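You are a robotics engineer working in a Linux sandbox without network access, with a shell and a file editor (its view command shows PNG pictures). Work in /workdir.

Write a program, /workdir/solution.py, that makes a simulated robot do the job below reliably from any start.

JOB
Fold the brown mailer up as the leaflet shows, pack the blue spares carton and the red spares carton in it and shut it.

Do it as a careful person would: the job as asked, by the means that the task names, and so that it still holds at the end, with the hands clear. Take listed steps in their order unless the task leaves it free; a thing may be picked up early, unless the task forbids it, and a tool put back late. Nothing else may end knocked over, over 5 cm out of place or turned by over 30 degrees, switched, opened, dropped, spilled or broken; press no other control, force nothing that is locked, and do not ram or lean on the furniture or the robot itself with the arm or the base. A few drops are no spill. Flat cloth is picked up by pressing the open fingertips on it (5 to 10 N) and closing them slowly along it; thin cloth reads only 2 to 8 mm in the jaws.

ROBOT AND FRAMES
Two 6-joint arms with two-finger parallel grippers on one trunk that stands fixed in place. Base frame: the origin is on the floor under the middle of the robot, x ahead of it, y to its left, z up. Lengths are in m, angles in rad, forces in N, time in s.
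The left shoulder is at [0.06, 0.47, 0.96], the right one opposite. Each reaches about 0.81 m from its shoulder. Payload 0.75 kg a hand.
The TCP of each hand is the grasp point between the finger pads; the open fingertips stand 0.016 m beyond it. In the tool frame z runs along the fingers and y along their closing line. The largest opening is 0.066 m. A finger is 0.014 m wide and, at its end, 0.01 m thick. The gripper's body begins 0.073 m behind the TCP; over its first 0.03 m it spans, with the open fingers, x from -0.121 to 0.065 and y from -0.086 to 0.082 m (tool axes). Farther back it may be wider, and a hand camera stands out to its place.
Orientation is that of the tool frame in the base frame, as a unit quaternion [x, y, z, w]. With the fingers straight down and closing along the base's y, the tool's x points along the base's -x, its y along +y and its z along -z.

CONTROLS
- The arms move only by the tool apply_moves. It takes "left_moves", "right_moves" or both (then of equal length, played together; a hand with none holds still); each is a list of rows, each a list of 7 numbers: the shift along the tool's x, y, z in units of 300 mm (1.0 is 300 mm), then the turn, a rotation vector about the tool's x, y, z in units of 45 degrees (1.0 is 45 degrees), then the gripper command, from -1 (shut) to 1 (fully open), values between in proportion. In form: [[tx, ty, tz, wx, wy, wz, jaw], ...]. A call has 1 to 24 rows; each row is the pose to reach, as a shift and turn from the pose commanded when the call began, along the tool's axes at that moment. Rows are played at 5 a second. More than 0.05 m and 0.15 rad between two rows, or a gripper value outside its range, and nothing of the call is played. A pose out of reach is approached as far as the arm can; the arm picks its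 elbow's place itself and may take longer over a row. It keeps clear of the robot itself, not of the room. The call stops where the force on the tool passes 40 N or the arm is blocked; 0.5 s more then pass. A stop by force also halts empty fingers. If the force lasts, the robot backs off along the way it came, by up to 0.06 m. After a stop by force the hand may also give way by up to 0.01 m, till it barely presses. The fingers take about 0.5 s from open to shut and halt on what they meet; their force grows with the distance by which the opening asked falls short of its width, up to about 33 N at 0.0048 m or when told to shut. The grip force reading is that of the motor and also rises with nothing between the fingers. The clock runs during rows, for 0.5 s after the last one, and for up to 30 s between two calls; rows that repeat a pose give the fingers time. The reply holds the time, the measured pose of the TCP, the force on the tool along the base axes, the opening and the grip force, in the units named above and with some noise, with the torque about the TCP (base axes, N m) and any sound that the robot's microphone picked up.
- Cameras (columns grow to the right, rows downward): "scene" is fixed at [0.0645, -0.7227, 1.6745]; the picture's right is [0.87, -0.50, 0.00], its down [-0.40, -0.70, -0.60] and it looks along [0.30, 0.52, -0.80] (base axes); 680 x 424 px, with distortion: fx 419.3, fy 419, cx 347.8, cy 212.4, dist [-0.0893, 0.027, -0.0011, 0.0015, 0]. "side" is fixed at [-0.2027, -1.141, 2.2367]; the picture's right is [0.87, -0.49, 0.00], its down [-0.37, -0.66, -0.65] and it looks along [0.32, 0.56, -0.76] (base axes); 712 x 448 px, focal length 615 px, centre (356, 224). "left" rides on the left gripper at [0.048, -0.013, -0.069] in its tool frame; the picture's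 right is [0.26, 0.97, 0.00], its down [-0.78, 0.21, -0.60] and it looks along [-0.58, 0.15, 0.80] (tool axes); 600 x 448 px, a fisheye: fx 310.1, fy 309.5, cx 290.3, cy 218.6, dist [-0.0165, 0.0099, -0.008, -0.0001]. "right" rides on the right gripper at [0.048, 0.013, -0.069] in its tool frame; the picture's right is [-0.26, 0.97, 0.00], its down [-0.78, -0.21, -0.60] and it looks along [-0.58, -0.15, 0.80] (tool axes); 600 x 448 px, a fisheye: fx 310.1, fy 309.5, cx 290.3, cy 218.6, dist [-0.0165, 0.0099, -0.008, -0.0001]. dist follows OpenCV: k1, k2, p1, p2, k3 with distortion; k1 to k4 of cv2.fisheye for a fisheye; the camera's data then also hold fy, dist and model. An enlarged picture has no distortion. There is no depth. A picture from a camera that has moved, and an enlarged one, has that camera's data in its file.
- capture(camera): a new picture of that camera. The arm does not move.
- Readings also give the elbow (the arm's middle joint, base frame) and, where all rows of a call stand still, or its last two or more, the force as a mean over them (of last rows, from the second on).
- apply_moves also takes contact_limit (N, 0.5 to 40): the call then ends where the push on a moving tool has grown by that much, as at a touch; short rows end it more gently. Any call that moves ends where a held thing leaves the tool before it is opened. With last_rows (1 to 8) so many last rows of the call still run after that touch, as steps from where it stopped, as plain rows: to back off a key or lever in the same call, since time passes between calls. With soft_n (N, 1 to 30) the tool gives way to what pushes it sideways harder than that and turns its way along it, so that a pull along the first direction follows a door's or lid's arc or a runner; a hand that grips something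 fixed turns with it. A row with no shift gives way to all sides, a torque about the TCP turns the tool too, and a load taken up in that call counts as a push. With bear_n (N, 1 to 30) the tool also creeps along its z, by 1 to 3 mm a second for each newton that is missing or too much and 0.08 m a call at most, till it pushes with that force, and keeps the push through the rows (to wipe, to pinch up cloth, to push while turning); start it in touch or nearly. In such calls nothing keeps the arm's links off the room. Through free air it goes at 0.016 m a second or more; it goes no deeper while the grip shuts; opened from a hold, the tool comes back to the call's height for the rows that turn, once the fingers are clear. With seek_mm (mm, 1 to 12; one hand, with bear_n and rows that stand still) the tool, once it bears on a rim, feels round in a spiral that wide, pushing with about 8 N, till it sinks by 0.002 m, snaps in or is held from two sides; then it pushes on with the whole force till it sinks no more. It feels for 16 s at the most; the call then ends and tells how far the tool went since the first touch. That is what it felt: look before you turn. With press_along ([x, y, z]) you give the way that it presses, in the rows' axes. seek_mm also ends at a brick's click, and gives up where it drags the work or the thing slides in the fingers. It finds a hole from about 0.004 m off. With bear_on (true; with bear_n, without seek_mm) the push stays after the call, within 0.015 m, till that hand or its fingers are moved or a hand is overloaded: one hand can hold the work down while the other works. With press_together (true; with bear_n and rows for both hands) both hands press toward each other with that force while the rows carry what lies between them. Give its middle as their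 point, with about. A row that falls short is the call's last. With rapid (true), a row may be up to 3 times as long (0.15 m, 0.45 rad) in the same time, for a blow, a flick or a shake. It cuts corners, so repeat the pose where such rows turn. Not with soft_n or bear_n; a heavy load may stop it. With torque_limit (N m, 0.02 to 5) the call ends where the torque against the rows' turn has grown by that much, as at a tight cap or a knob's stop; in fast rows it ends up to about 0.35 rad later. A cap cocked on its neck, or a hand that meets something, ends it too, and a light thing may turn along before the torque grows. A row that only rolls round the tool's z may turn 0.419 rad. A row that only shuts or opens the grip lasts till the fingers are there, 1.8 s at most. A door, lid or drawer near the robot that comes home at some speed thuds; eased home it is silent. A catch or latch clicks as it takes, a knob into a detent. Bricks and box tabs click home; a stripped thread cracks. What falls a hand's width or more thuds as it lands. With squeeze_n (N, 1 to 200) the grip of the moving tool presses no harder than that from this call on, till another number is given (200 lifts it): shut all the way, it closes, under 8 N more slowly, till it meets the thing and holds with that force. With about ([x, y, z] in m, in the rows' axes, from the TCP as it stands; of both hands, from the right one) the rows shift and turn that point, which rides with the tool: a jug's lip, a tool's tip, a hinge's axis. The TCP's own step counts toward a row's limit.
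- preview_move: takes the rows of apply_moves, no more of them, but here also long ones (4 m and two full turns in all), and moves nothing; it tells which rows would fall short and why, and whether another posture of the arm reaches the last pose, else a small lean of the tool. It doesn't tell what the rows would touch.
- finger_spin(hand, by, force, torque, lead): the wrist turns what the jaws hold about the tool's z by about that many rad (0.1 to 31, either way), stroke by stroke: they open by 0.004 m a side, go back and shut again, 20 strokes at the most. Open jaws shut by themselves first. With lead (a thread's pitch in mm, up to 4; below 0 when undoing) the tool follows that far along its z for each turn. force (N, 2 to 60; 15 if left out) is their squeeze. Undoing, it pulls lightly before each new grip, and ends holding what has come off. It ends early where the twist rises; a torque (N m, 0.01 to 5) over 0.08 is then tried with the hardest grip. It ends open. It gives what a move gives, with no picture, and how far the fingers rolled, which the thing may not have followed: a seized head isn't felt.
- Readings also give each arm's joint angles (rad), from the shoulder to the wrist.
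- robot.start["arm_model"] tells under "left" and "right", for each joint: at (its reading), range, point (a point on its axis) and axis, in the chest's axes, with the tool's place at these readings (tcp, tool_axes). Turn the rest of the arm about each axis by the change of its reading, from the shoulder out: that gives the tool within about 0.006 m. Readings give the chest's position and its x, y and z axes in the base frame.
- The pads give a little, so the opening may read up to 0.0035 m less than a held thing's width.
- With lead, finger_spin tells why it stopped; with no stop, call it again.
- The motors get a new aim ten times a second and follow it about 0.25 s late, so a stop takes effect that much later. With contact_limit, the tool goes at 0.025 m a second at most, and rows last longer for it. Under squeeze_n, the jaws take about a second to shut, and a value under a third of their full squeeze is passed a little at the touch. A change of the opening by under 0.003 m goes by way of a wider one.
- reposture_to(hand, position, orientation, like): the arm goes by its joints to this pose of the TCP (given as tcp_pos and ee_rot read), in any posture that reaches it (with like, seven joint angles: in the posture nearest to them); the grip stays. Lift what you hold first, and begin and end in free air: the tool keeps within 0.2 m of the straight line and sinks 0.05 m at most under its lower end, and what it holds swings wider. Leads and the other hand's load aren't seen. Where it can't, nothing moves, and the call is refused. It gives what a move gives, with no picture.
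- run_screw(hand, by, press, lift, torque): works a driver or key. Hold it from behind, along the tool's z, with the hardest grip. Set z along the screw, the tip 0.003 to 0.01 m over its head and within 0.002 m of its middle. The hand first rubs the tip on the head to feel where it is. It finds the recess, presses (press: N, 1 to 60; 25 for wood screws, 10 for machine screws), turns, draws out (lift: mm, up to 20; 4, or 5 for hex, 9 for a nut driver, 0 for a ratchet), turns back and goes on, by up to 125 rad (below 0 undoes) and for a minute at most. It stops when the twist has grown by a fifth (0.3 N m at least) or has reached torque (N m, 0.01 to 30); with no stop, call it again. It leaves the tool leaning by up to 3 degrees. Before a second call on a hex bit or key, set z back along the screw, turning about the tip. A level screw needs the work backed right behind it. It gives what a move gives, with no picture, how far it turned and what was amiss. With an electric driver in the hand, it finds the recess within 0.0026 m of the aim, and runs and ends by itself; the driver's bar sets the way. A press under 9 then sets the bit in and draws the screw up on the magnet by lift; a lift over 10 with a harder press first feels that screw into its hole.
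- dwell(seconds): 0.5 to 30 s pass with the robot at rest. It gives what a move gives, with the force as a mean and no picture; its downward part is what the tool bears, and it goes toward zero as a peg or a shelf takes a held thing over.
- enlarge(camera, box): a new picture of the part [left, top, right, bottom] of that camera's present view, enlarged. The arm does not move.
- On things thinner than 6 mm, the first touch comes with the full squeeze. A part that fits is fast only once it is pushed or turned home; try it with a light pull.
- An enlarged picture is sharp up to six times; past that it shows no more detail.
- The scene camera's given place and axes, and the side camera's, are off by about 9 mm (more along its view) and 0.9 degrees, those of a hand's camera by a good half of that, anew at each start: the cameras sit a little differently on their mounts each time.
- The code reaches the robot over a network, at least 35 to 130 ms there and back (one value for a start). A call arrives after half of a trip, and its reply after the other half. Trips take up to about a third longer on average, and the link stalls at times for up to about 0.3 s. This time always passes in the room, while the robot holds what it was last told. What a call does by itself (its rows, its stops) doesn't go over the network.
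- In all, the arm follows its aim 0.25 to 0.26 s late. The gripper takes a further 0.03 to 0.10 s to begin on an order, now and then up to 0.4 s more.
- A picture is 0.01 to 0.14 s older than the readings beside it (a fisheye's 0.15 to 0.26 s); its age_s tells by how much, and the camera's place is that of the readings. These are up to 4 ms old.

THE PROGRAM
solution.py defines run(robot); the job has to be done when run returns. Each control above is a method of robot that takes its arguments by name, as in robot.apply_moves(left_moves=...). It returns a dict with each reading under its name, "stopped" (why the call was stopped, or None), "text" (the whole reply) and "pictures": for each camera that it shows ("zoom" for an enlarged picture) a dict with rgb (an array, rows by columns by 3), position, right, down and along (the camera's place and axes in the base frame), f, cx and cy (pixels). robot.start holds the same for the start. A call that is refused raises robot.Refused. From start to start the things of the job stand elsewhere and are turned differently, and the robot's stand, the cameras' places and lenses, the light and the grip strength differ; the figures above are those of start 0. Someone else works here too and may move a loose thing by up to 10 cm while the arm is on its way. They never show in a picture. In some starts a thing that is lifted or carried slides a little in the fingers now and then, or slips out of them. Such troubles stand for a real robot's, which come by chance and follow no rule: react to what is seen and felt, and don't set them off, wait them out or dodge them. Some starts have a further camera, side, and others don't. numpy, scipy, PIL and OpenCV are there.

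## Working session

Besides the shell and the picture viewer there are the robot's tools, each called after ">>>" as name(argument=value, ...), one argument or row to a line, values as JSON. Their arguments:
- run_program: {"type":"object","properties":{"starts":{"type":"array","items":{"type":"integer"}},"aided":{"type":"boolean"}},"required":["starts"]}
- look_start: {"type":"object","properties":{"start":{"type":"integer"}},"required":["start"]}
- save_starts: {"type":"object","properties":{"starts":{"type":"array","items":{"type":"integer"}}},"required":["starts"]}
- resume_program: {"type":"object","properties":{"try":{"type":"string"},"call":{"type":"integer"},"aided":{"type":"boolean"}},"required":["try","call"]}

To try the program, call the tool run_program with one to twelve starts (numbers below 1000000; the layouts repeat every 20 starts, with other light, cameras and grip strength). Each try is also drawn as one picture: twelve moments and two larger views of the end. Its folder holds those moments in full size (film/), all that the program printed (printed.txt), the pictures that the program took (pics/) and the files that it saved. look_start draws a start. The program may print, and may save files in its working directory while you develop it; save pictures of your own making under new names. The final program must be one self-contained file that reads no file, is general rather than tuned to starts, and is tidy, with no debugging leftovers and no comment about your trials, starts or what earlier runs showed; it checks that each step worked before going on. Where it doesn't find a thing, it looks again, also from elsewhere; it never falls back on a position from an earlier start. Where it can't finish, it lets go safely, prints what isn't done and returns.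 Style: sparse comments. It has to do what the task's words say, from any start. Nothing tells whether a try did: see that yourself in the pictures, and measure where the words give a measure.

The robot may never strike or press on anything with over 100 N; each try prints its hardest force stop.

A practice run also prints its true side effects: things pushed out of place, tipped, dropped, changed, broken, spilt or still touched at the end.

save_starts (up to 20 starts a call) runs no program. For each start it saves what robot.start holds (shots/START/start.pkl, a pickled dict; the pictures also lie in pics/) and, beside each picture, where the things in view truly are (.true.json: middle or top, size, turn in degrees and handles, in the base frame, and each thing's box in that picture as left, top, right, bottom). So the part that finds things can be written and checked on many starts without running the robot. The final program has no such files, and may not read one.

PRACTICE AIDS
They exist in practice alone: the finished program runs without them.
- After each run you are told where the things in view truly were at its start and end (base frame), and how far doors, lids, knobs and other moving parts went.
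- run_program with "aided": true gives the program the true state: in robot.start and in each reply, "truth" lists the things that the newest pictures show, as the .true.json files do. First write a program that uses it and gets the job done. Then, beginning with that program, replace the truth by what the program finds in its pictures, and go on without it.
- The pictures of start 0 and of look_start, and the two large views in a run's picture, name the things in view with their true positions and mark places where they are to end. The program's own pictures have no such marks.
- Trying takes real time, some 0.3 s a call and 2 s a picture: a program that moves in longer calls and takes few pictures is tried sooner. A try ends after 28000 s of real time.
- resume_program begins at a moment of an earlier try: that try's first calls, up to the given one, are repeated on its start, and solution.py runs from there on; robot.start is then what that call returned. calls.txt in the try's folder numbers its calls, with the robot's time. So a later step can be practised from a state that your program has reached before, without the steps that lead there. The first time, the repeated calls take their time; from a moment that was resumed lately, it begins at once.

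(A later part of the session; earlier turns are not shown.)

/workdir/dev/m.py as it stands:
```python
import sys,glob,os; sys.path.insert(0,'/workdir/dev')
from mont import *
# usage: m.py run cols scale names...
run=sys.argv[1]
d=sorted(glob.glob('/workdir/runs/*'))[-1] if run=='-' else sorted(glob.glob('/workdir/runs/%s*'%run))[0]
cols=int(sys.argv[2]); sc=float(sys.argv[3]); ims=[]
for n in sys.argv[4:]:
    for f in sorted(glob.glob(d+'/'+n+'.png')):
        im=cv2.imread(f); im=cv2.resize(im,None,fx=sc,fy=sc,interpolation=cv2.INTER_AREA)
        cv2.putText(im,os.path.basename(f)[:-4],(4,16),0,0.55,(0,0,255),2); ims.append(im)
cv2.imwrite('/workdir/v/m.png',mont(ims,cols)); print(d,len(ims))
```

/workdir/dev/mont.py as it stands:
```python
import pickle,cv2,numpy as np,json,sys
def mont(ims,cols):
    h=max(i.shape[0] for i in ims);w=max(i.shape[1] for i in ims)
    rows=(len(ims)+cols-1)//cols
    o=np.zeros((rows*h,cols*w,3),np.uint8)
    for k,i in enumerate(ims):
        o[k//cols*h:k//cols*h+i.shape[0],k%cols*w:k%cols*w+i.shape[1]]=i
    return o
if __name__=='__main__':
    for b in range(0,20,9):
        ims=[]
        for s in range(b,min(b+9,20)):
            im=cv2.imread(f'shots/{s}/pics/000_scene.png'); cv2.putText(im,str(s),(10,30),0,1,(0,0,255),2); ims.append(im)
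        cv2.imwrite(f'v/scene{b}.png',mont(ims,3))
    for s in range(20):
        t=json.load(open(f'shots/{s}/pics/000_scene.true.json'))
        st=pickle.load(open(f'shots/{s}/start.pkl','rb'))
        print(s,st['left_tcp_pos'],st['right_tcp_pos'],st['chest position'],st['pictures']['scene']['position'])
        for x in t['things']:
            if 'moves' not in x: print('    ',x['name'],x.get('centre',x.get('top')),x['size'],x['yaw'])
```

```bash
cd /workdir; cat src/h_run.py
```

```text
# ---------------------------------------------------------------- the job

# Where both arms reach best for each stage of the work.
LID_PLACE, FRONT_PLACE, WORK_PLACE, PACK_PLACE, ASIDE_PLACE, SHUT_PLACE = np.array(
    [(0.355, 0.135, 20), (0.385, 0.125, 20), (0.37, 0.06, 0), (0.35, 0.07, 45), (0.34, 0.06, 0), (0.375, 0.06, 8)]) * [1, 1, np.pi / 180]
TURNING_SPOT, BLANK_MIDDLE = np.array([0.425, 0.125]), np.array([0.038, 0, 0])
LOCKED = {'outer': 89.5, 'top': 81.5, 'inner': 98, 'front ear': 89.5, 'back ear': 89.5}
ENDS = ('back', 'front')
STANDING = 68


def stages(place, goal):
    """The places on the way to a goal; a blank that faces the wrong way is first turned round in the open."""
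    yaw, way = wrap(place[2]), []
    while abs(yaw) > 0.75 and abs(yaw - goal[2]) > 0.4:
        yaw -= np.clip(yaw - goal[2], -0.95, 0.95)
        way.append(np.r_[TURNING_SPOT - (turn([0, 0, yaw]) @ BLANK_MIDDLE)[:2], yaw])
    return way + [goal]


def places_between(start, goal, z):
    change = apart(start, goal)
    return [flat_pose(*(start + change * share), z) for share in np.linspace(0, 1, int(np.linalg.norm(change * [1, 1, 0.2]) / 0.012) + 3)]


def swept(route, angles, more=np.zeros((0, 3))):
    """Points of the table that the mailer, and further points that go with it, pass over."""
    skin = np.vstack([PATTERN.skin(PATTERN.fold(np.eye(4), angles)), more])
    return np.vstack([carry(frame, skin[skin[:, 2] < 0.025])[:, :2] for a, b in zip(route, route[1:]) for frame in places_between(a, b, 0)])


def folding_room():
    fingers = np.mgrid[-0.036:0.01:0.008, -0.28:0.281:0.008, 0:1].reshape(3, -1).T
    upright = dict(front=80, back=80)
    return np.vstack([swept([LID_PLACE, FRONT_PLACE], {}), swept([FRONT_PLACE, WORK_PLACE], upright),
                      swept([WORK_PLACE] * 2, upright, fingers)])


class Job(Packer):
    """The steps in their order, each checked and tried again where it did not take."""

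    def __init__(self, robot):
        super().__init__(robot)
        self.hold = None

    def until(self, done, attempt, trouble, tries=4):
        for _ in range(tries):
            if done():
                return
            try:
                attempt()
            except Stopped as why:
                self.trace(LEFT, 'STOPPED %s' % why, True)
                self.stand_clear()
                self.look(*SIDES, doubtful=True)
        if not done():
            raise Failed(trouble)

    def stand_clear(self):
        """Lets go of whatever is held or pressed, and takes the hands up and home."""
        self.hold, self.way_out = None, {side: [] for side in SIDES}
        for side in SIDES:
            self.arm[side].forget_plan()
        for side in sorted(SIDES, key=lambda side: -self.arm[side].tip[2, 3]):
            arm = self.arm[side]
            ease = [Waypoint(jaw=min((arm.width + 0.012) / 0.033 - 1, OPEN))] * 4
            for way in (ease, [Waypoint(arm.above(arm.aim, self.table + 0.14), step=15)]):
                with suppress(Stopped):
                    self.move({side: way})
                arm.forget_plan()
            self.go_home(side)

    def look(self, *sides, unsure={}, doubtful=False):
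        """Observes with these hands; if that fails, with all loose creases in doubt and from other places."""
        if not doubtful and self.observe(*sides, unsure=unsure):
            return
        doubt = {name: (angle - 30, angle + 30) for name, angle in self.angles.items() if name not in self.locked}
        for shift in ((0, 0, 0), (0, 0.03, 0.06), (0.06, 0.04, 0.03), (0, 0.08, 0.1)):
            self.move({side: [Waypoint(pose(p=np.multiply(shift, [1, side, 1])) @ self.home(side).tip, OPEN, None), Waypoint()] for side in sides})
            if self.observe(*sides, unsure={**doubt, **unsure}):
                return
        raise Failed('the mailer could not be made out')

    def back_off(self, side, unsure={}):
        self.go_home(side)
        self.look(side, unsure=unsure)

    def let_go(self):
        if self.hold:
            side, self.hold = self.hold[0], None
            self.go_home(side)
            self.look(*SIDES)

    def secure(self, place, side, grip):
        """Has one hand hold the mailer by this grip, near the place where the next stroke needs it."""
        def holds():
            return (self.hold and self.hold[:2] == (side, grip.__name__)
                    and near(self.place, self.hold[2], 10, 6) and near(self.place, place, 22, 8))

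        def take_hold():
            handing_over = self.hold and self.hold[0] == -side and grip == self.hold_side and near(self.place, place, 22, 8)
            if not handing_over:
                self.let_go()
                self.bring(place)
            self.hold = (side, grip.__name__, self.place)
            self.move({side: grip(side)})
            if handing_over:
                self.go_home(-side)
            self.look(-side)

        self.until(holds, take_hold, 'the mailer could not be held')

    # ------------------------------------------------------------ moving things about

    def bring(self, goal):
        """Slides the mailer to a place; each further try is content with a little less."""
        misses = []

        def move_on():
            route = [self.place, *stages(self.place, goal)]
            self.make_room(route)
            if near(self.place, route[0], 10, 5):
                self.shift(goal) if self.angle('front') > STANDING else self.drag(route[1])
                self.look(*SIDES)
                misses.extend(route[1:] if len(route) == 2 else [])

        self.until(lambda: near(self.place, goal, 8 + 2 * len(misses), 3 + len(misses) / 2), move_on, 'the mailer could not be moved', 11)

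    def make_room(self, route):
        """Slides the cartons out of the mailer's way and over to the right hand; gives how many slides that took."""
        room = cKDTree(np.vstack([swept(route, self.angles)] + ([] if self.locked else [folding_room()])))
        clear = lambda spots: room.query(spots)[0] > 0.052
        within = lambda spots: self.from_right(spots) < 0.705
        handy = lambda spots, slack=0: (self.from_right(spots) < 0.665 + slack) & (spots[..., 1] < slack - 0.05)
        for colour in CARTONS:
            if colour not in self.packed and not self.note_carton(colour, self.sights) and colour not in self.cartons:
                self.find_carton(colour)
        for count in range(7):
            wishes = []
            for colour, place in self.cartons.items():
                in_way = room.query(carton_points(colour, place, 0)[:, :2])[0].min() < 0.009
                afar = self.from_right(place[:2]) > 0.72
                wishes += [(colour, wanted) for wanted, due in (
                    (lambda spots: clear(spots) & handy(spots), in_way or not handy(place[:2], 0.025)),
                    (lambda spots: clear(spots) & within(spots), in_way or afar), (within, afar), (clear, in_way)) if due]
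            if not any(self.slide(*wish) for wish in wishes):
                break
            self.look(*SIDES)
        return count

    def drag(self, goal):
        """Slides the blank with two hands: on its side walls, or for a turn on whatever lies left and right.

        The blank lags behind the pads, so they go only as far as they will stay on card.
        """
        frames = places_between(self.place, goal, self.table)
        spots = mirrored([(0, 184), (0, 122), (-85, 68)] + ([] if self.angles else [(80, 68), (180, 60), (235, 40)]))
        tracks = np.stack([carry(frame, np.pad(spots, ((0, 0), (0, 1)), constant_values=3.5) / 1000) for frame in frames], 1)
        some, skin = np.linspace(0, len(frames) - 1, 3).astype(int), PATTERN.skin(PATTERN.fold(np.eye(4), self.angles))
        things = [carry(frames[k], np.vstack([skin[skin[:, 2] > 0.01], Z])) for k in some]
        paths, stances = {}, {}
        for side in (RIGHT, LEFT):
            own = sorted(tracks, key=lambda track: -side * track[:, 1].mean())[:len(tracks) // 2]
            for path in sorted(own, key=self.arm[side].digs_in):
                paths[side], stances[side] = path, self.pad_stance(side, path[some], things)
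                if stances[side] is not None:
                    break
            else:
                raise Failed('the mailer lies out of reach')
            things = [np.vstack([points, carry(on_top(path[k], stances[side]), HULL * 1.15)]) for points, k in zip(things, some)]
        self.move({side: self.way_in(side, *(Waypoint(backed(on_top(paths[side][0], stances[side]), mm), SHUT) for mm in (120, 60)))
                   for side in SIDES})
        last = max(k for k in range(len(frames))
                   if PATTERN.panel_at(carry(inverse(frames[int(0.7 * k)]), [path[k] for path in paths.values()])).min() >= 0)
        self.press_along({side: path[:last + 1] for side, path in paths.items()}, stances, 8)
        self.place = self.place + apart(self.place, goal) * last / (len(frames) - 1)
        self.go_home(*SIDES)

    def shift(self, goal):
        """Slides the box by its pinched front wall."""
        walls = [carry(flat_pose(*place, 0), [-0.05, 0, 0])[:2] for place in (self.place, goal)]
        side = RIGHT if np.linalg.norm(walls - self.arm[RIGHT].shoulder[:2], axis=1).max() < 0.6 else LEFT
        if side == LEFT:
            self.move({RIGHT: [Waypoint(pose(p=(0, -0.14, 0)) @ self.home(RIGHT).tip)]})
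        self.move({side: self.hold_front(side, -90, 2)})
        if self.arm[side].width > 0.0005:
            moves = [frame @ inverse(self.base) for frame in places_between(self.place, goal, self.table)]
            tips = [T @ self.arm[side].aim for T in moves]
            self.move({side: [Waypoint(B, push=0.7 * unit((B - A)[:3, 3] + 1e-9) - 2 * Z) for A, B in zip(tips, tips[1:])]})
            self.way_out[side] = [point._replace(tip=moves[-1] @ point.tip) for point in self.way_out[side]]
            self.place = self.place + apart(self.place, goal)
        self.go_home(side)
        self.go_home(-side)

    # ------------------------------------------------------------ the leaflet's steps

    def get_ready(self):
        self.find_blank()
        self.calibrate()
        self.go_home(*SIDES)
        self.look(*SIDES)
        self.make_room([self.place, *stages(self.place, LID_PLACE)])

    def start_back(self):
        def attempt():
            self.secure(LID_PLACE, RIGHT, self.hold_middle)
            self.lift_lid()
            self.angles = dict(back=0, lid=2, tuck=0) | self.angles
            self.back_off(LEFT, {'back': (-2, 45)})

        self.until(lambda: self.angle('back') > 19, attempt, 'the back wall would not lift')

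    def raise_front(self):
        def attempt():
            self.secure(FRONT_PLACE, LEFT, self.hold_rear)
            if self.angle('front') < 18:
                self.lift_front()
            else:
                self.fold_front(146, 8)
                self.angles |= {('front ear', side): -14 for side in SIDES}
            self.angles.setdefault('front', 0)
            self.back_off(RIGHT, {'front': (-2, 100)})

        self.until(lambda: self.angle('front') > STANDING, attempt, 'the front wall would not stand', 8)

    def raise_back(self):
        def attempt():
            self.secure(FRONT_PLACE, RIGHT, self.hold_side)
            self.fold_back(155, 6)
            self.angles |= {('back ear', side): -12 for side in SIDES} | dict(lid=4)
            self.back_off(LEFT, {'back': (10, 100)})

        self.until(lambda: self.angle('back') > STANDING, attempt, 'the back wall would not stand')

    def turn_in_ears(self, sides=SIDES):
        def attempt():
            self.secure(WORK_PLACE, -side, self.hold_side)
            if self.angle(wall) < 50:
                raise Failed('the %s wall has sunk' % wall)
            self.fold_ear(wall, side, 158, 3)
            self.back_off(side, {wall: (55, 95), (wall + ' ear', side): (-20, 115)})

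        for side in sides:
            for wall in ENDS:
                self.until(lambda: self.angle((wall + ' ear', side)) > 78, attempt, 'an ear would not stay in')

    def square_ends(self):
        def attempt():
            self.secure(WORK_PLACE, LEFT, self.hold_side)
            self.right_wall(wall, RIGHT)
            self.back_off(RIGHT, {wall: (55, 95)})

        for wall in ENDS:
            self.until(lambda: self.angle(wall) > 82.5, attempt, 'the %s wall would not stand upright' % wall)

    def lock_side(self, side):
        outer, top, inner = (('outer', side), ('top', side), ('inner', side))

        def lift():
            self.lift_side(side)
            self.angles = {outer: 0, top: 3, inner: 1} | self.angles
            self.back_off(side, {outer: (-2, 45)})

        def roll():
            astride = self.roll_side(side)
            self.hold = None
            self.go_home(-side)
            clicked = astride and self.pinch_side(side)
            self.angles |= {(name, side): angle for name, angle in LOCKED.items()}
            self.go_home(side)
            if not clicked:
                self.look(*SIDES, unsure={outer: (35, 95)})
            if self.angle(outer) > 80:
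                self.angles |= {(name, side): angle for name, angle in LOCKED.items()}
                self.locked |= {(name, side) for name in LOCKED}
                self.look(*SIDES)
            else:
                self.angles |= {top: 55 if astride else 15, inner: 25}
                self.look(*SIDES, unsure={top: (0, 90), inner: (0, 80)})

        def attempt():
            self.secure(WORK_PLACE, -side, self.hold_base)
            roll() if self.angle(outer) > 10 else lift()

        self.until(lambda: outer in self.locked, attempt, 'the %s wall would not lock' % NAME[side], 8)

    def lock_right(self):
        self.lock_side(RIGHT)

    def lock_left(self):
        self.lock_side(LEFT)
        self.angles['front'] = 88
        self.locked.add('front')

    def fetch(self, colour):
        """Slides a carton to where the right hand can pick it, or at least reach it."""
        things, start = self.obstacles(colour), self.cartons[colour][:2]
        high, low = cKDTree(things[things[:, 2] > self.table + 0.07, :2]), cKDTree(things[:, :2])

        def handy(spots):
            return ((self.from_right(spots) < 0.565) & (high.query(spots)[0] > 0.125)
                    & (low.query(spots)[0] > 0.065) & (np.linalg.norm(spots - start, axis=1) > 0.02))

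        return (self.slide(colour, handy)
                or self.slide(colour, lambda spots: self.from_right(spots) < min(self.from_right(start) - 0.04, 0.7)))

    def slot(self):
        """The place along the box for a carton: the end that the other has left free."""
        return next((np.copysign(32, -place[1]) for place in self.packed.values()), 32)

    def pack(self):
        def attempt():
            self.bring(PACK_PLACE)
            for colour in list(self.cartons):
                heading = self.plan_pick(colour, self.slot())
                if heading is not None:
                    self.stow(colour, heading, self.slot())
                    break
            else:
                if not any(self.fetch(colour) for colour in list(self.cartons)):
                    self.bring(ASIDE_PLACE)
                    if not self.make_room([ASIDE_PLACE, PACK_PLACE]):
                        raise Failed('a carton is out of reach')
            self.look(*SIDES)

        self.until(lambda: len(self.packed) == len(CARTONS), attempt, 'the cartons could not be packed', 14)

    def turn_in_wing(self):
        def attempt():
            self.secure(SHUT_PLACE, RIGHT, self.hold_front)
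            self.fold_wing(LEFT)
            self.move({LEFT: [Waypoint()] * 15})
            least = 75 if self.pinches_wing(LEFT) else 0
            self.move({LEFT: self.free_wing(LEFT)})
            self.angles[wing] = 100
            self.back_off(LEFT, {wing: (least, 125)})

        wing = ('wing', LEFT)
        self.until(lambda: self.angle(wing) > 92, attempt, 'the left wing would not stay in')

    def catch_wing(self):
        """Folds the right wing flat on the lid and keeps both pinched, to lead the lid by."""
        def attempt():
            if self.slope < 105 and self.angle('tuck') < 15:
                self.secure(SHUT_PLACE, LEFT, self.hold_front)
            else:
                self.secure(self.place, LEFT, self.hold_rim)
            self.fold_wing(RIGHT)
            if not self.pinches_wing(RIGHT):
                self.move({RIGHT: self.free_wing(RIGHT)})
                self.back_off(RIGHT, {wing: (0, 125)})

        wing = ('wing', RIGHT)
        self.until(lambda: self.pinches_wing(RIGHT), attempt, 'the right wing could not be folded')
        self.angles[wing], self.hold = 172, None
        self.go_home(LEFT)

    def tow(self, goal):
        """Slides the box by its pinched lid and wing."""
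        grip = self.astride_wing(RIGHT, self.slope, 4, 28, -Z, SHUT)
        self.move({RIGHT: [grip._replace(tip=frame @ inverse(self.base) @ grip.tip) for frame in places_between(self.place, goal, self.table)]})
        self.place = self.place + apart(self.place, goal)
        self.move({RIGHT: [self.clamp(RIGHT, self.slope)] * 2})
        self.look(LEFT)

    def shut(self):
        def lead_in():
            self.catch_wing()
            self.tilt_lid(RIGHT, 130)
            self.look(LEFT)
            if not near(self.place, SHUT_PLACE, 18, 7):
                self.tow(SHUT_PLACE)
            self.tuck_in(LEFT, 118)
            self.back_off(LEFT, {'tuck': (-20, 115)})

        def press_home():
            heights.append(self.shut_lid(LEFT))
            self.angles.update(lid=90, tuck=90)
            self.go_home(LEFT)
            self.look(*SIDES, unsure={'lid': (20, 95), 'tuck': (-20, 115)})

        def attempt():
            # A lid that no hand leads stays down only if its tuck is in.
            tucked = self.angle('lid') > 56 and (self.angle('tuck') > 88 or self.arm[RIGHT].jaw != SHUT)
            press_home() if tucked else lead_in()

        heights = [np.inf]
        self.until(lambda: heights[-1] < 66 and self.angle('lid') > 76, attempt, 'the lid would not stay shut', 7)

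    def square_front(self):
        """Pushes back the front wall, which the tuck has pressed outward on its way in."""
        def attempt():
            self.secure(self.place, LEFT, self.hold_lid)
            reached.append(self.push_front(RIGHT))
            self.go_home(RIGHT)
            self.let_go()

        reached = [0]
        self.until(lambda: reached[-1] > 84 and self.angle('lid') > 76, attempt, 'the front wall would not close up')

    def steps(self):
        return [('find the flat mailer', self.get_ready), ('start the back wall', self.start_back),
                ('raise the front wall', self.raise_front), ('raise the back wall', self.raise_back),
                ('turn in the ears', self.turn_in_ears), ('square the front and back walls', self.square_ends),
                ('lock the right wall', self.lock_right), ('lock the left wall', self.lock_left),
                ('pack the cartons', self.pack), ('turn in the left wing', self.turn_in_wing),
                ('shut the lid', self.shut), ('close up the front wall', self.square_front)]


def run(robot):
    job = Job(robot)
    steps = job.steps()
    for k, (_, step) in enumerate(steps):
        try:
            step()
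        except Failed as why:
            print('Given up: %s. Not done: %s.' % (why, ', '.join(words for words, _ in steps[k:])))
            if job.place is not None:
                with suppress(Failed):
                    job.stand_clear()
            return
    print('The mailer is folded, packed and shut.')
```

```bash
cd /workdir; sed -n 95,112p runs/080_start841/calls.txt | cut -c1-400; ls runs/080_start841; ls runs/080_start841/film; cat dev/h.py dev/y7.py
```

```text
95 192.1 s enlarge
96 193.6 s apply_moves
97 199.2 s apply_moves
98 201.8 s apply_moves
99 201.9 s enlarge
100 202.0 s capture
101 208.4 s apply_moves
102 211.4 s apply_moves
103 213.2 s apply_moves
104 219.2 s apply_moves
105 220.1 s reposture_to
106 220.2 s enlarge
107 221.7 s apply_moves
108 223.8 s apply_moves
109 229.4 s apply_moves
110 231.2 s apply_moves
111 232.0 s reposture_to
112 233.5 s apply_moves
c002.pkl
c003.pkl
c004.pkl
c005.pkl
c008.pkl
c009.pkl
c018.pkl
c019.pkl
c022.pkl
c023.pkl
c033.pkl
c034.pkl
c041.pkl
c042.pkl
c054.pkl
c055.pkl
c066.pkl
c067.pkl
calls.txt
film
film.png
log.txt
o001.pkl
o001l.png
o001r.png
o007.pkl
o007l.png
o007r.png
o011.pkl
o011l.png
o011r.png
o012.pkl
o012l.png
o014.pkl
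o014l.png
o016.pkl
o016l.png
o017.pkl
o017l.png
o017r.png
o021.pkl
o021l.png
o021r.png
o025.pkl
o025l.png
o025r.png
o026.pkl
o026r.png
o028.pkl
o028r.png
o030.pkl
o030l.png
o030r.png
o031.pkl
o031l.png
o031r.png
o032.pkl
o032l.png
o032r.png
o036.pkl
o036l.png
o036r.png
o037.pkl
o037r.png
o039.pkl
o039l.png
o039r.png
o040.pkl
o040l.png
o040r.png
o044.pkl
o044l.png
o044r.png
o045.pkl
o045r.png
o047.pkl
o047l.png
o047r.png
o048.pkl
o048l.png
o048r.png
o049.pkl
o049r.png
o050.pkl
o050r.png
o052.pkl
o052l.png
o052r.png
o053.pkl
o053l.png
o053r.png
o057.pkl
o057l.png
o057r.png
o058.pkl
o058r.png
o060.pkl
o060l.png
o060r.png
o061.pkl
o061l.png
o061r.png
o062.pkl
o062r.png
o064.pkl
o064l.png
o064r.png
o065.pkl
o065l.png
o065r.png
o069.pkl
o069l.png
o069r.png
o070.pkl
o070r.png
o072.pkl
o072l.png
o072r.png
o073.pkl
o073l.png
o073r.png
pics
printed.txt
solution.py
w001.png
w006.png
w007.png
w010.png
w011.png
w012.png
w013.png
w014.png
w015.png
w016.png
w017.png
w020.png
w021.png
w024.png
w025.png
w026.png
w027.png
w028.png
w029.png
w030.png
w031.png
w032.png
w035.png
w036.png
w037.png
w038.png
w039.png
w040.png
w043.png
w044.png
w045.png
w046.png
w047.png
w048.png
w049.png
w050.png
w051.png
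w052.png
w053.png
w056.png
w057.png
w058.png
w059.png
w060.png
w061.png
w062.png
w063.png
w064.png
w065.png
w068.png
w069.png
w070.png
w071.png
w072.png
w073.png
00_0s.png
01_27s.png
02_54s.png
03_92s.png
04_118s.png
05_157s.png
06_199s.png
07_260s.png
08_321s.png
09_450s.png
10_565s.png
11_680s.png
# ---- dev harness
import pickle, time as _time
LOG=open('log.txt','a')
def log(*a):
    f=lambda x: np.round(x,1).tolist() if isinstance(x,np.ndarray) else (round(float(x),2) if isinstance(x,(float,np.floating)) else x)
    print(*[f(x) for x in a],file=LOG,flush=True)
SHORT={'front wall':'F','back wall':'B','lid':'Lid','tuck flap':'T','lid tuck':'T','left':'l','right':'r','front ear':'FE','back ear':'BE','outer wall':'O','wall top':'Tp','inner wall':'I','lid wing':'W'}
def short(n):
    n=n.replace('brown mailer ','')
    for k in sorted(SHORT,key=len,reverse=True): n=n.replace(k,SHORT[k])
    return n.replace(' ','')
class Spy:
    def __init__(s,robot): s.job=None; s.r=robot; s.start=robot.start; s.Refused=robot.Refused; s.n=0; s.truth={}; s.pics=[]; s.t=0; s.tt=-1; s.moved=True
    def __getattr__(s,name):
        def call(**kw):
            s.n+=1; r=getattr(s.r,name)(**kw); s.t=r.get('time',s.t)
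            if r.get('truth'):
                if s.t!=s.tt and name in('capture','enlarge') and s.moved: s.truth={}; s.moved=False
                if name in('capture','enlarge'): s.truth.update({short(t['name']):t for t in r['truth']})
                else: s.truth={short(t['name']):t for t in r['truth']}; s.moved=True
            if name=='enlarge' and 'heard' in r['text']: log('   HEARD in enlarge',s.n); s.job.clicks+=1
            if name in('apply_moves','reposture_to'):
                extra=[l for l in r['text'].split('\n') if not l.startswith(('stops so far','time','left_','right_','chest','left joints','right joints'))]
                if extra: log('   TEXT',s.n,' | '.join(extra)[:300])
            return r
        return call
def tstr(job):
    T=job.robot.truth; m=T.get('brownmailer')
    out=' '.join('%s=%d'%(k,round(t['now'])) for k,t in sorted(T.items()) if 'now' in t and abs(t['now'])>1.5)
    if m and job.place is not None:
        out+='  | box err %.0f %.0f %.1f tilt %s'%(*((np.array(m['centre'][:2])-job.place[:2])*1000),np.degrees(wrap(np.radians(m['yaw']+90)-job.place[2])),m['tilt'])
    return out
def watch(job,name,at=None,size=0.5,cam='scene'):
    at=getattr(job,'focus',(30,0,50)) if at is None else at; size=getattr(job,'size',size)
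    S=job.cams[cam]; P=carry(job.base,np.array(at)/1000); uv=S.pixels(P); w=size*S.focal/np.linalg.norm(P-S.pose[:3,3])/2
    Hh,W=S.light.shape
    p=job.robot.enlarge(camera=cam,box=[int(b) for b in (max(0,uv[0]-w),max(0,uv[1]-w*.62),min(W,uv[0]+w),min(Hh,uv[1]+w*.62))])['pictures']['zoom']
    cv2.imwrite(name+'.png',p['rgb'][:,:,::-1]); job.lastpic=name
def hand(job,side,name):
    S=job.see(side); cv2.imwrite(name+'.png',S.lens['rgb'][:,:,::-1]); pickle.dump((S.lens,S.pose,job.robot.truth,job.place,job.table),open(name+'.pkl','wb')); log('##',name,job.robot.n,tstr(job)); return S
def st(job,side,tag=''):
    a=job.arm[side]; B=job.base[:3,:3]
    log('  ',tag,a.name[0],'tip',job.where(side),'err',B.T@(a.tip-a.aim)[:3,3]*1000,'F',B.T@a.force,'w',a.width*1000,'q',np.degrees(a.joints).round().astype(int).tolist())
def sa(job,side,tag=''):
    a=job.arm[side]; B=job.base[:3,:3]
    log('  ',job.__dict__.pop('lastpic',''),tag,a.name[0],job.where(side),'e',B.T@(a.tip-a.aim)[:3,3]*1000,'w',a.width*1000,'g',job.reply.get(a.name+'_finger_force'),tstr(job))
def snap(job):
    m=job.robot.truth.get('brownmailer')
    if m: job.place=np.array([*m['centre'][:2],np.radians(m['yaw']+90)])
def save(job,name):
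    d={k:v for k,v in job.__dict__.items() if k not in('robot','arm','cams','sights')}; d['way_out']={s:[tuple(p) for p in w] for s,w in job.way_out.items()}
    pickle.dump((d,{s:a.__dict__ for s,a in job.arm.items()},{k:c.lens for k,c in job.cams.items()},job.robot.n),open('ck_'+name+'.pkl','wb')); log('CHECKPOINT',name,'call',job.robot.n,'t',job.robot.t)
def begin(robot,cls):
    job=cls(Spy(robot)); job.robot.job=job; job.cams={k:Sight(p) for k,p in robot.start['pictures'].items()}; return job
def load(robot,cls,run,name):
    import glob
    d,arms,cams,n=pickle.load(open(glob.glob('/workdir/runs/%s*/ck_%s.pkl'%(run,name))[0],'rb'))
    job=cls.__new__(cls); job.__dict__.update(d); job.robot=Spy(robot); job.robot.n=n; job.robot.job=job; job.arm={}
    for s,a in arms.items(): job.arm[s]=Arm.__new__(Arm); job.arm[s].push=np.zeros(3); job.arm[s].astray=False; job.arm[s].__dict__.update(a)
    job.way_out={s:[Waypoint(*p) for p in w] for s,w in d.get('way_out',{1:[],-1:[]}).items()}
    job.cams={k:Sight(p) for k,p in cams.items()}; return job
KEYS={'F':'front','B':'back','Lid':'lid','T':'tuck'}
for _s,_c in((LEFT,'l'),(RIGHT,'r')):
    for _k,_n in dict(FE='front ear',BE='back ear',O='outer',Tp='top',I='inner',W='wing').items(): KEYS[_c+_k]=(_n,_s)
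def tang(job):
    for k,t in job.robot.truth.items():
        if k in KEYS: job.angles[KEYS[k]]=t['now']
def loc(job,name,*sides):
    S=[]
    for s in sides:
        S.append(job.see(s)); tang(job); cv2.imwrite(name+NAME[s][0]+'.png',S[-1].lens['rgb'][:,:,::-1])
    pickle.dump(([(x.lens,x.pose) for x in S],dict(job.angles),job.place,job.table,job.robot.truth),open(name+'.pkl','wb'))
    free=[n for n in ('back',) if job.angles.get(n,0)>5 and 'B' not in job.robot.truth]; best=None
    for b in ((0,-12,12) if free else (0,)):
        A=lambda x:{**job.angles,**{n:job.angles[n]+b+a for n,a in zip(free,x[3:])}}
        build=lambda x:(PATTERN.fold(flat_pose(*(job.place+x[:3]),job.table),A(x)),[None]*len(S))
        d,_=refine(S,build,[.01,.01,.08]+[8]*len(free),(20,12,8,5,3)); g=[agreement(x,build(d)[0]) for x in S]
        if best is None or sum(a for a,_ in g)>best[0]: best=(sum(a for a,_ in g),d,A(d),g)
    _,d,job.angles,g=best; d=d[:3]; job.place=job.place+d
    log('##',name,job.robot.n,'moved',d*[1000,1000,57.3],g,'back',job.angles.get('back',0.),tstr(job))
DRY=False
def look(j,name,*sides):
    loc(j,name,*sides)
def chain(B,L,T,r=209.5):
    p=np.array([51.5,1.5]); a=0
    for ang,ln in ((B,58.1),(L,99.8),(T,51.6)):
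        a+=ang; d=min(ln,r); p=p+d*np.array([cosd(a),sind(a)]); r-=d
        if r<=0: break
    return p,a
def touch(j,P,n,R,force=0,step=30,jaw=None):
    n=np.array(n,float); k=R.T@n
    tip=np.array(P)+1.5*n+R@np.array([7*np.tanh(k[0]*6),9*np.tanh(k[1]*6),0])
    return j.at(*tip,R,jaw,step,-force*n)
def run_way(j,side,way,n=4,tag=''):
    for k in range(0,len(way),n):
        j.move({side:way[k:k+n]}); sa(j,side,tag)
def sweep(*a): pass
save=lambda *a:None
class Faulty(Dev):
    def square_ends(j):
        log('!!!! FAULT back wall half squared')
        j.secure(WORK_PLACE, LEFT, j.hold_side)
        R=stance(85,0,58)
        def point(angle, force, gap=0.0):
            way = lambda a: cosd(a) * U + sind(a) * Z
            spot = np.array([51.5, -82, 1.5]) + 34 * way(angle) + (4 + gap) * way(angle - 90)
            return j.touch(spot, way(angle - 90), R, force * way(angle + 90))
        j.from_side(RIGHT,point(72,0,12))
        for a in range(76,97,2):
            j.move({RIGHT:[point(a,1)._replace(step=4)]*3+[point(72,0,6)._replace(step=3)]*3})
            j.robot.enlarge(camera='scene',box=[250,100,600,350]); B=j.robot.truth.get('B',{'now':0})['now']; log('   B',a,B)
            if B>=77 or (not B and a>=84): break
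        j.back_off(RIGHT,{'back':(55,95)})
        j.right_wall('front',RIGHT); j.back_off(RIGHT,{'front':(55,95)})
    def pinch_side(j,side):
        log(' > pinch_side',side)
        def grip(z, lean, width, force=3):
            return j.at(-14, side * (95 - max(width, 10) / 2), z - sind(lean) * width / 2, stance(180, 10, -lean * side), width / 33 - 1, 3, -force * Z)
        def rolled(L,a,slack,force):
            w=(10+L*sind(a))/cosd(a)
            return j.at(-14, side*(95+L*sind(a)-w/2*cosd(a)), 59.3-L*cosd(a)-w/2*sind(a), stance(180,10,a*side), (w+slack)/33-1, 3, -force*Z)
        clicks=j.clicks
        j.move({side: [grip(*stage) for stage in ((58, 16, 42), (48, 12, 42), (38, 8, 39), (28, 4, 34), (23, 0, 28), (22, 0, 20))]})
        j.trace(side,'astride',True)
        j.move({side: [grip(26, 0, 14)] * 4 + [grip(26, 0, 10.5)] * 2 + [grip(13, 0, 10.5, 4)] * 5}); j.trace(side,'pinch',True)
        for L,most,tight in ((18,16,3.5),(18,24,5),(33,16,4),(10,28,6)):
            if j.clicks>clicks: break
            log('   shear',L,most,tight)
            j.move({side:[rolled(L,0,2,0)]*4+[rolled(L,0,-tight,4)]*4}); j.trace(side,'squeezed',True)
            j.move({side:[rolled(L,a,-tight,8) for a in np.linspace(2,most/2,4)]}); j.trace(side,'half',True)
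            j.move({side:[rolled(L,a,-tight,8) for a in np.r_[np.linspace(most/2+2,most,4),most]]}); j.trace(side,'full',True)
            j.move({side:[rolled(L,a,2,2) for a in np.linspace(most,0,6)]}); j.trace(side,'back',True)
        j.move({side: [grip(26, 0, 30, 0)] * 3 + [j.rise(side, 60, step=15)]})
        j.way_out[side] = [j.rise(side, 50)]
        return j.clicks > clicks
    def until(j,done,attempt,trouble,tries=4):
        super().until(done,attempt,trouble,3 if 'would not lock' in trouble else tries)
def run(robot):
    j=begin(robot,Faulty); j.go(None,'lock_left')
```

```bash
cd /workdir; python3 dev/m.py 080_start841 3 0.75 'w027*' 'w028*' 'w029*' 'w030*' 'w031*' 'w035*'
```

```text
/workdir/runs/080_start841 6
```

View /workdir/v/m.png

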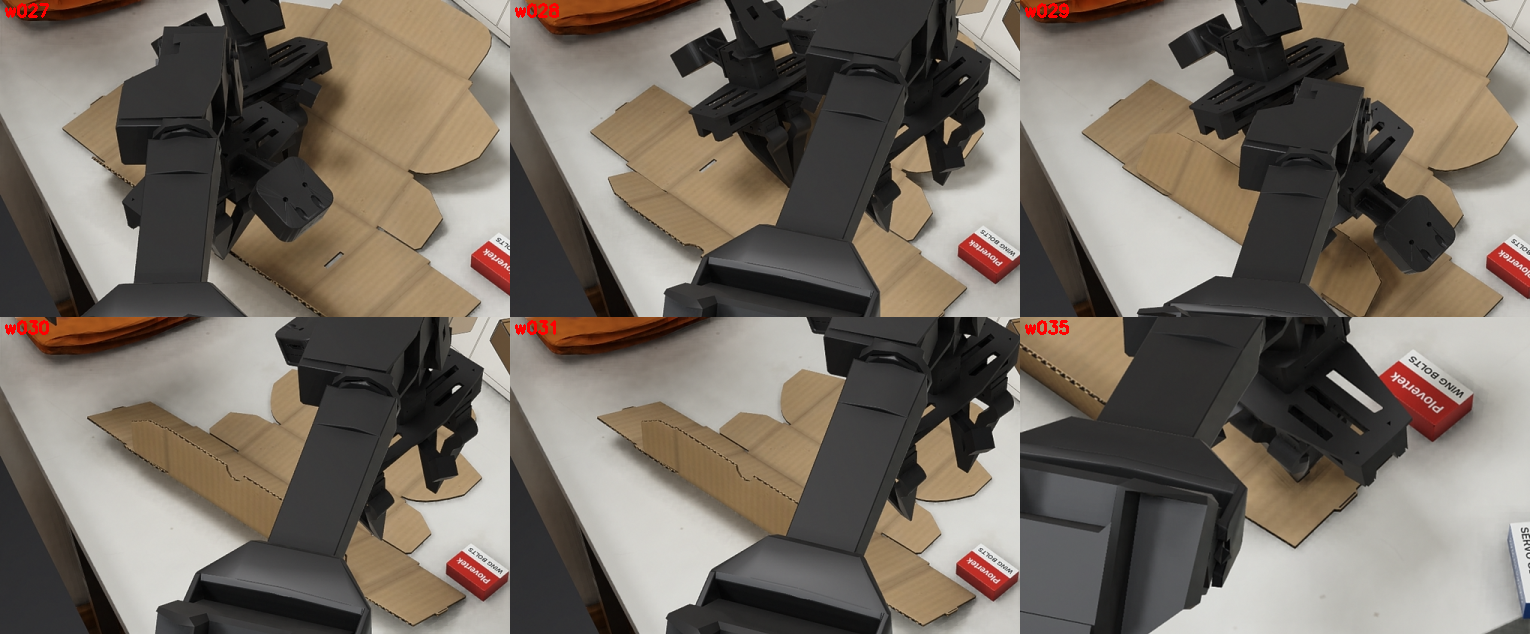

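```bash
cd /workdir; for d in runs/06[5-9]_* runs/07*_* runs/080_*; do [ -f $d/log.txt ] && awk -v d=$d '/^ > /{s=$0} /^== /{st=$2} /passed its limit|blocked/{print d, st, s, substr($0,1,60)}' $d/log.txt; done; ls -d runs/06[5-9]_* runs/07*_* runs/080_* | wc -l; for d in runs/06[5-9]_* runs/07*_* runs/080_*; do [ -f $d/log.txt ] && echo $d; done | wc -l
```

```text
runs/066_start217 start_back  > drag [420.5, 87.3, 1453.1]    TEXT 30 stopped in row 21 (left hand): the force on the t
runs/069_start302 raise_front  > drag [385.0, 125.0, 349.1]    TEXT 75 stopped in row 4 (left hand): the force on the to
runs/069_start303 raise_front  > drag [385.0, 125.0, 349.1]    TEXT 93 stopped in row 3 (left hand): the force on the to
runs/069_start313 lock_left  > pinch_side 1    TEXT 270 stopped in row 10 (left hand): the force on the 
runs/070_start412 raise_front  > fold_front 146 8    TEXT 108 stopped in row 5 (left hand): the force on the t
runs/070_start414 raise_front  > drag [385.0, 125.0, 349.1]    TEXT 112 stopped in row 4 (right hand): the force on the 
runs/070_start415 raise_front  > drag [385.0, 125.0, 349.1]    TEXT 93 stopped in row 3 (left hand): the force on the to
runs/070_start434 raise_front  > fold_front 146 8    TEXT 136 stopped in row 4 (left hand): the force on the t
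runs/070_start434 turn_in_ears  > fold_ear back 1 158 3    TEXT 258 stopped in row 18 (left hand): the force on the 
runs/070_start434 turn_in_ears  > fold_ear back 1 158 3    TEXT 278 stopped in row 18 (left hand): the force on the 
runs/070_start434 turn_in_ears  > fold_ear back 1 158 3    TEXT 298 stopped in row 18 (left hand): the force on the 
runs/071_start434 raise_back  > fold_back 155 6    TEXT 228 stopped in row 2 (right hand): the force on the 
runs/074_start507 raise_front  > drag [385.0, 125.0, 349.1]    TEXT 84 stopped in row 6 (right hand): the force on the t
runs/074_start515 raise_front  > drag [385.0, 125.0, 349.1]    TEXT 93 stopped in row 4 (right hand): the force on the t
runs/076_start637 lock_right  > pinch_side -1    TEXT 328 stopped in row 15 (right hand): the force on the
runs/076_start637 lock_right  > pinch_side -1    TEXT 421 stopped in row 16 (right hand): the force on the
runs/076_start637 lock_right  > pinch_side -1    TEXT 461 stopped in row 16 (right hand): the force on the
runs/076_start637 lock_right  > pinch_side -1    TEXT 499 stopped in row 17 (right hand): the force on the
runs/076_start637 lock_right  > pinch_side -1    TEXT 537 stopped in row 17 (right hand): the force on the
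runs/078_start304 raise_front  > drag [385.0, 125.0, 349.1]    TEXT 84 stopped in row 5 (right hand): the force on the t
runs/078_start800 lock_left  > shift [370.0, 60.0, 0.0]    TEXT 342 stopped in row 23 (right hand): the force on the
runs/078_start803 lock_right  > pinch_side -1    TEXT 226 stopped in row 7 (right hand): the force on the 
runs/079_start820 raise_front  > lift_front    TEXT 80 stopped in row 7 (left hand): the force on the to
runs/079_start820 raise_front  > lift_front    TEXT 117 stopped in row 15 (left hand): the force on the 
runs/080_start841 raise_front  > fold_front 146 8    TEXT 104 stopped in row 24 (left hand): the force on the 
runs/080_start841 raise_front  > lift_front    TEXT 247 stopped in row 2 (left hand): the force on the t
runs/080_start847 raise_front  > fold_front 146 8    TEXT 108 stopped in row 24 (left hand): the force on the 
97
85
```

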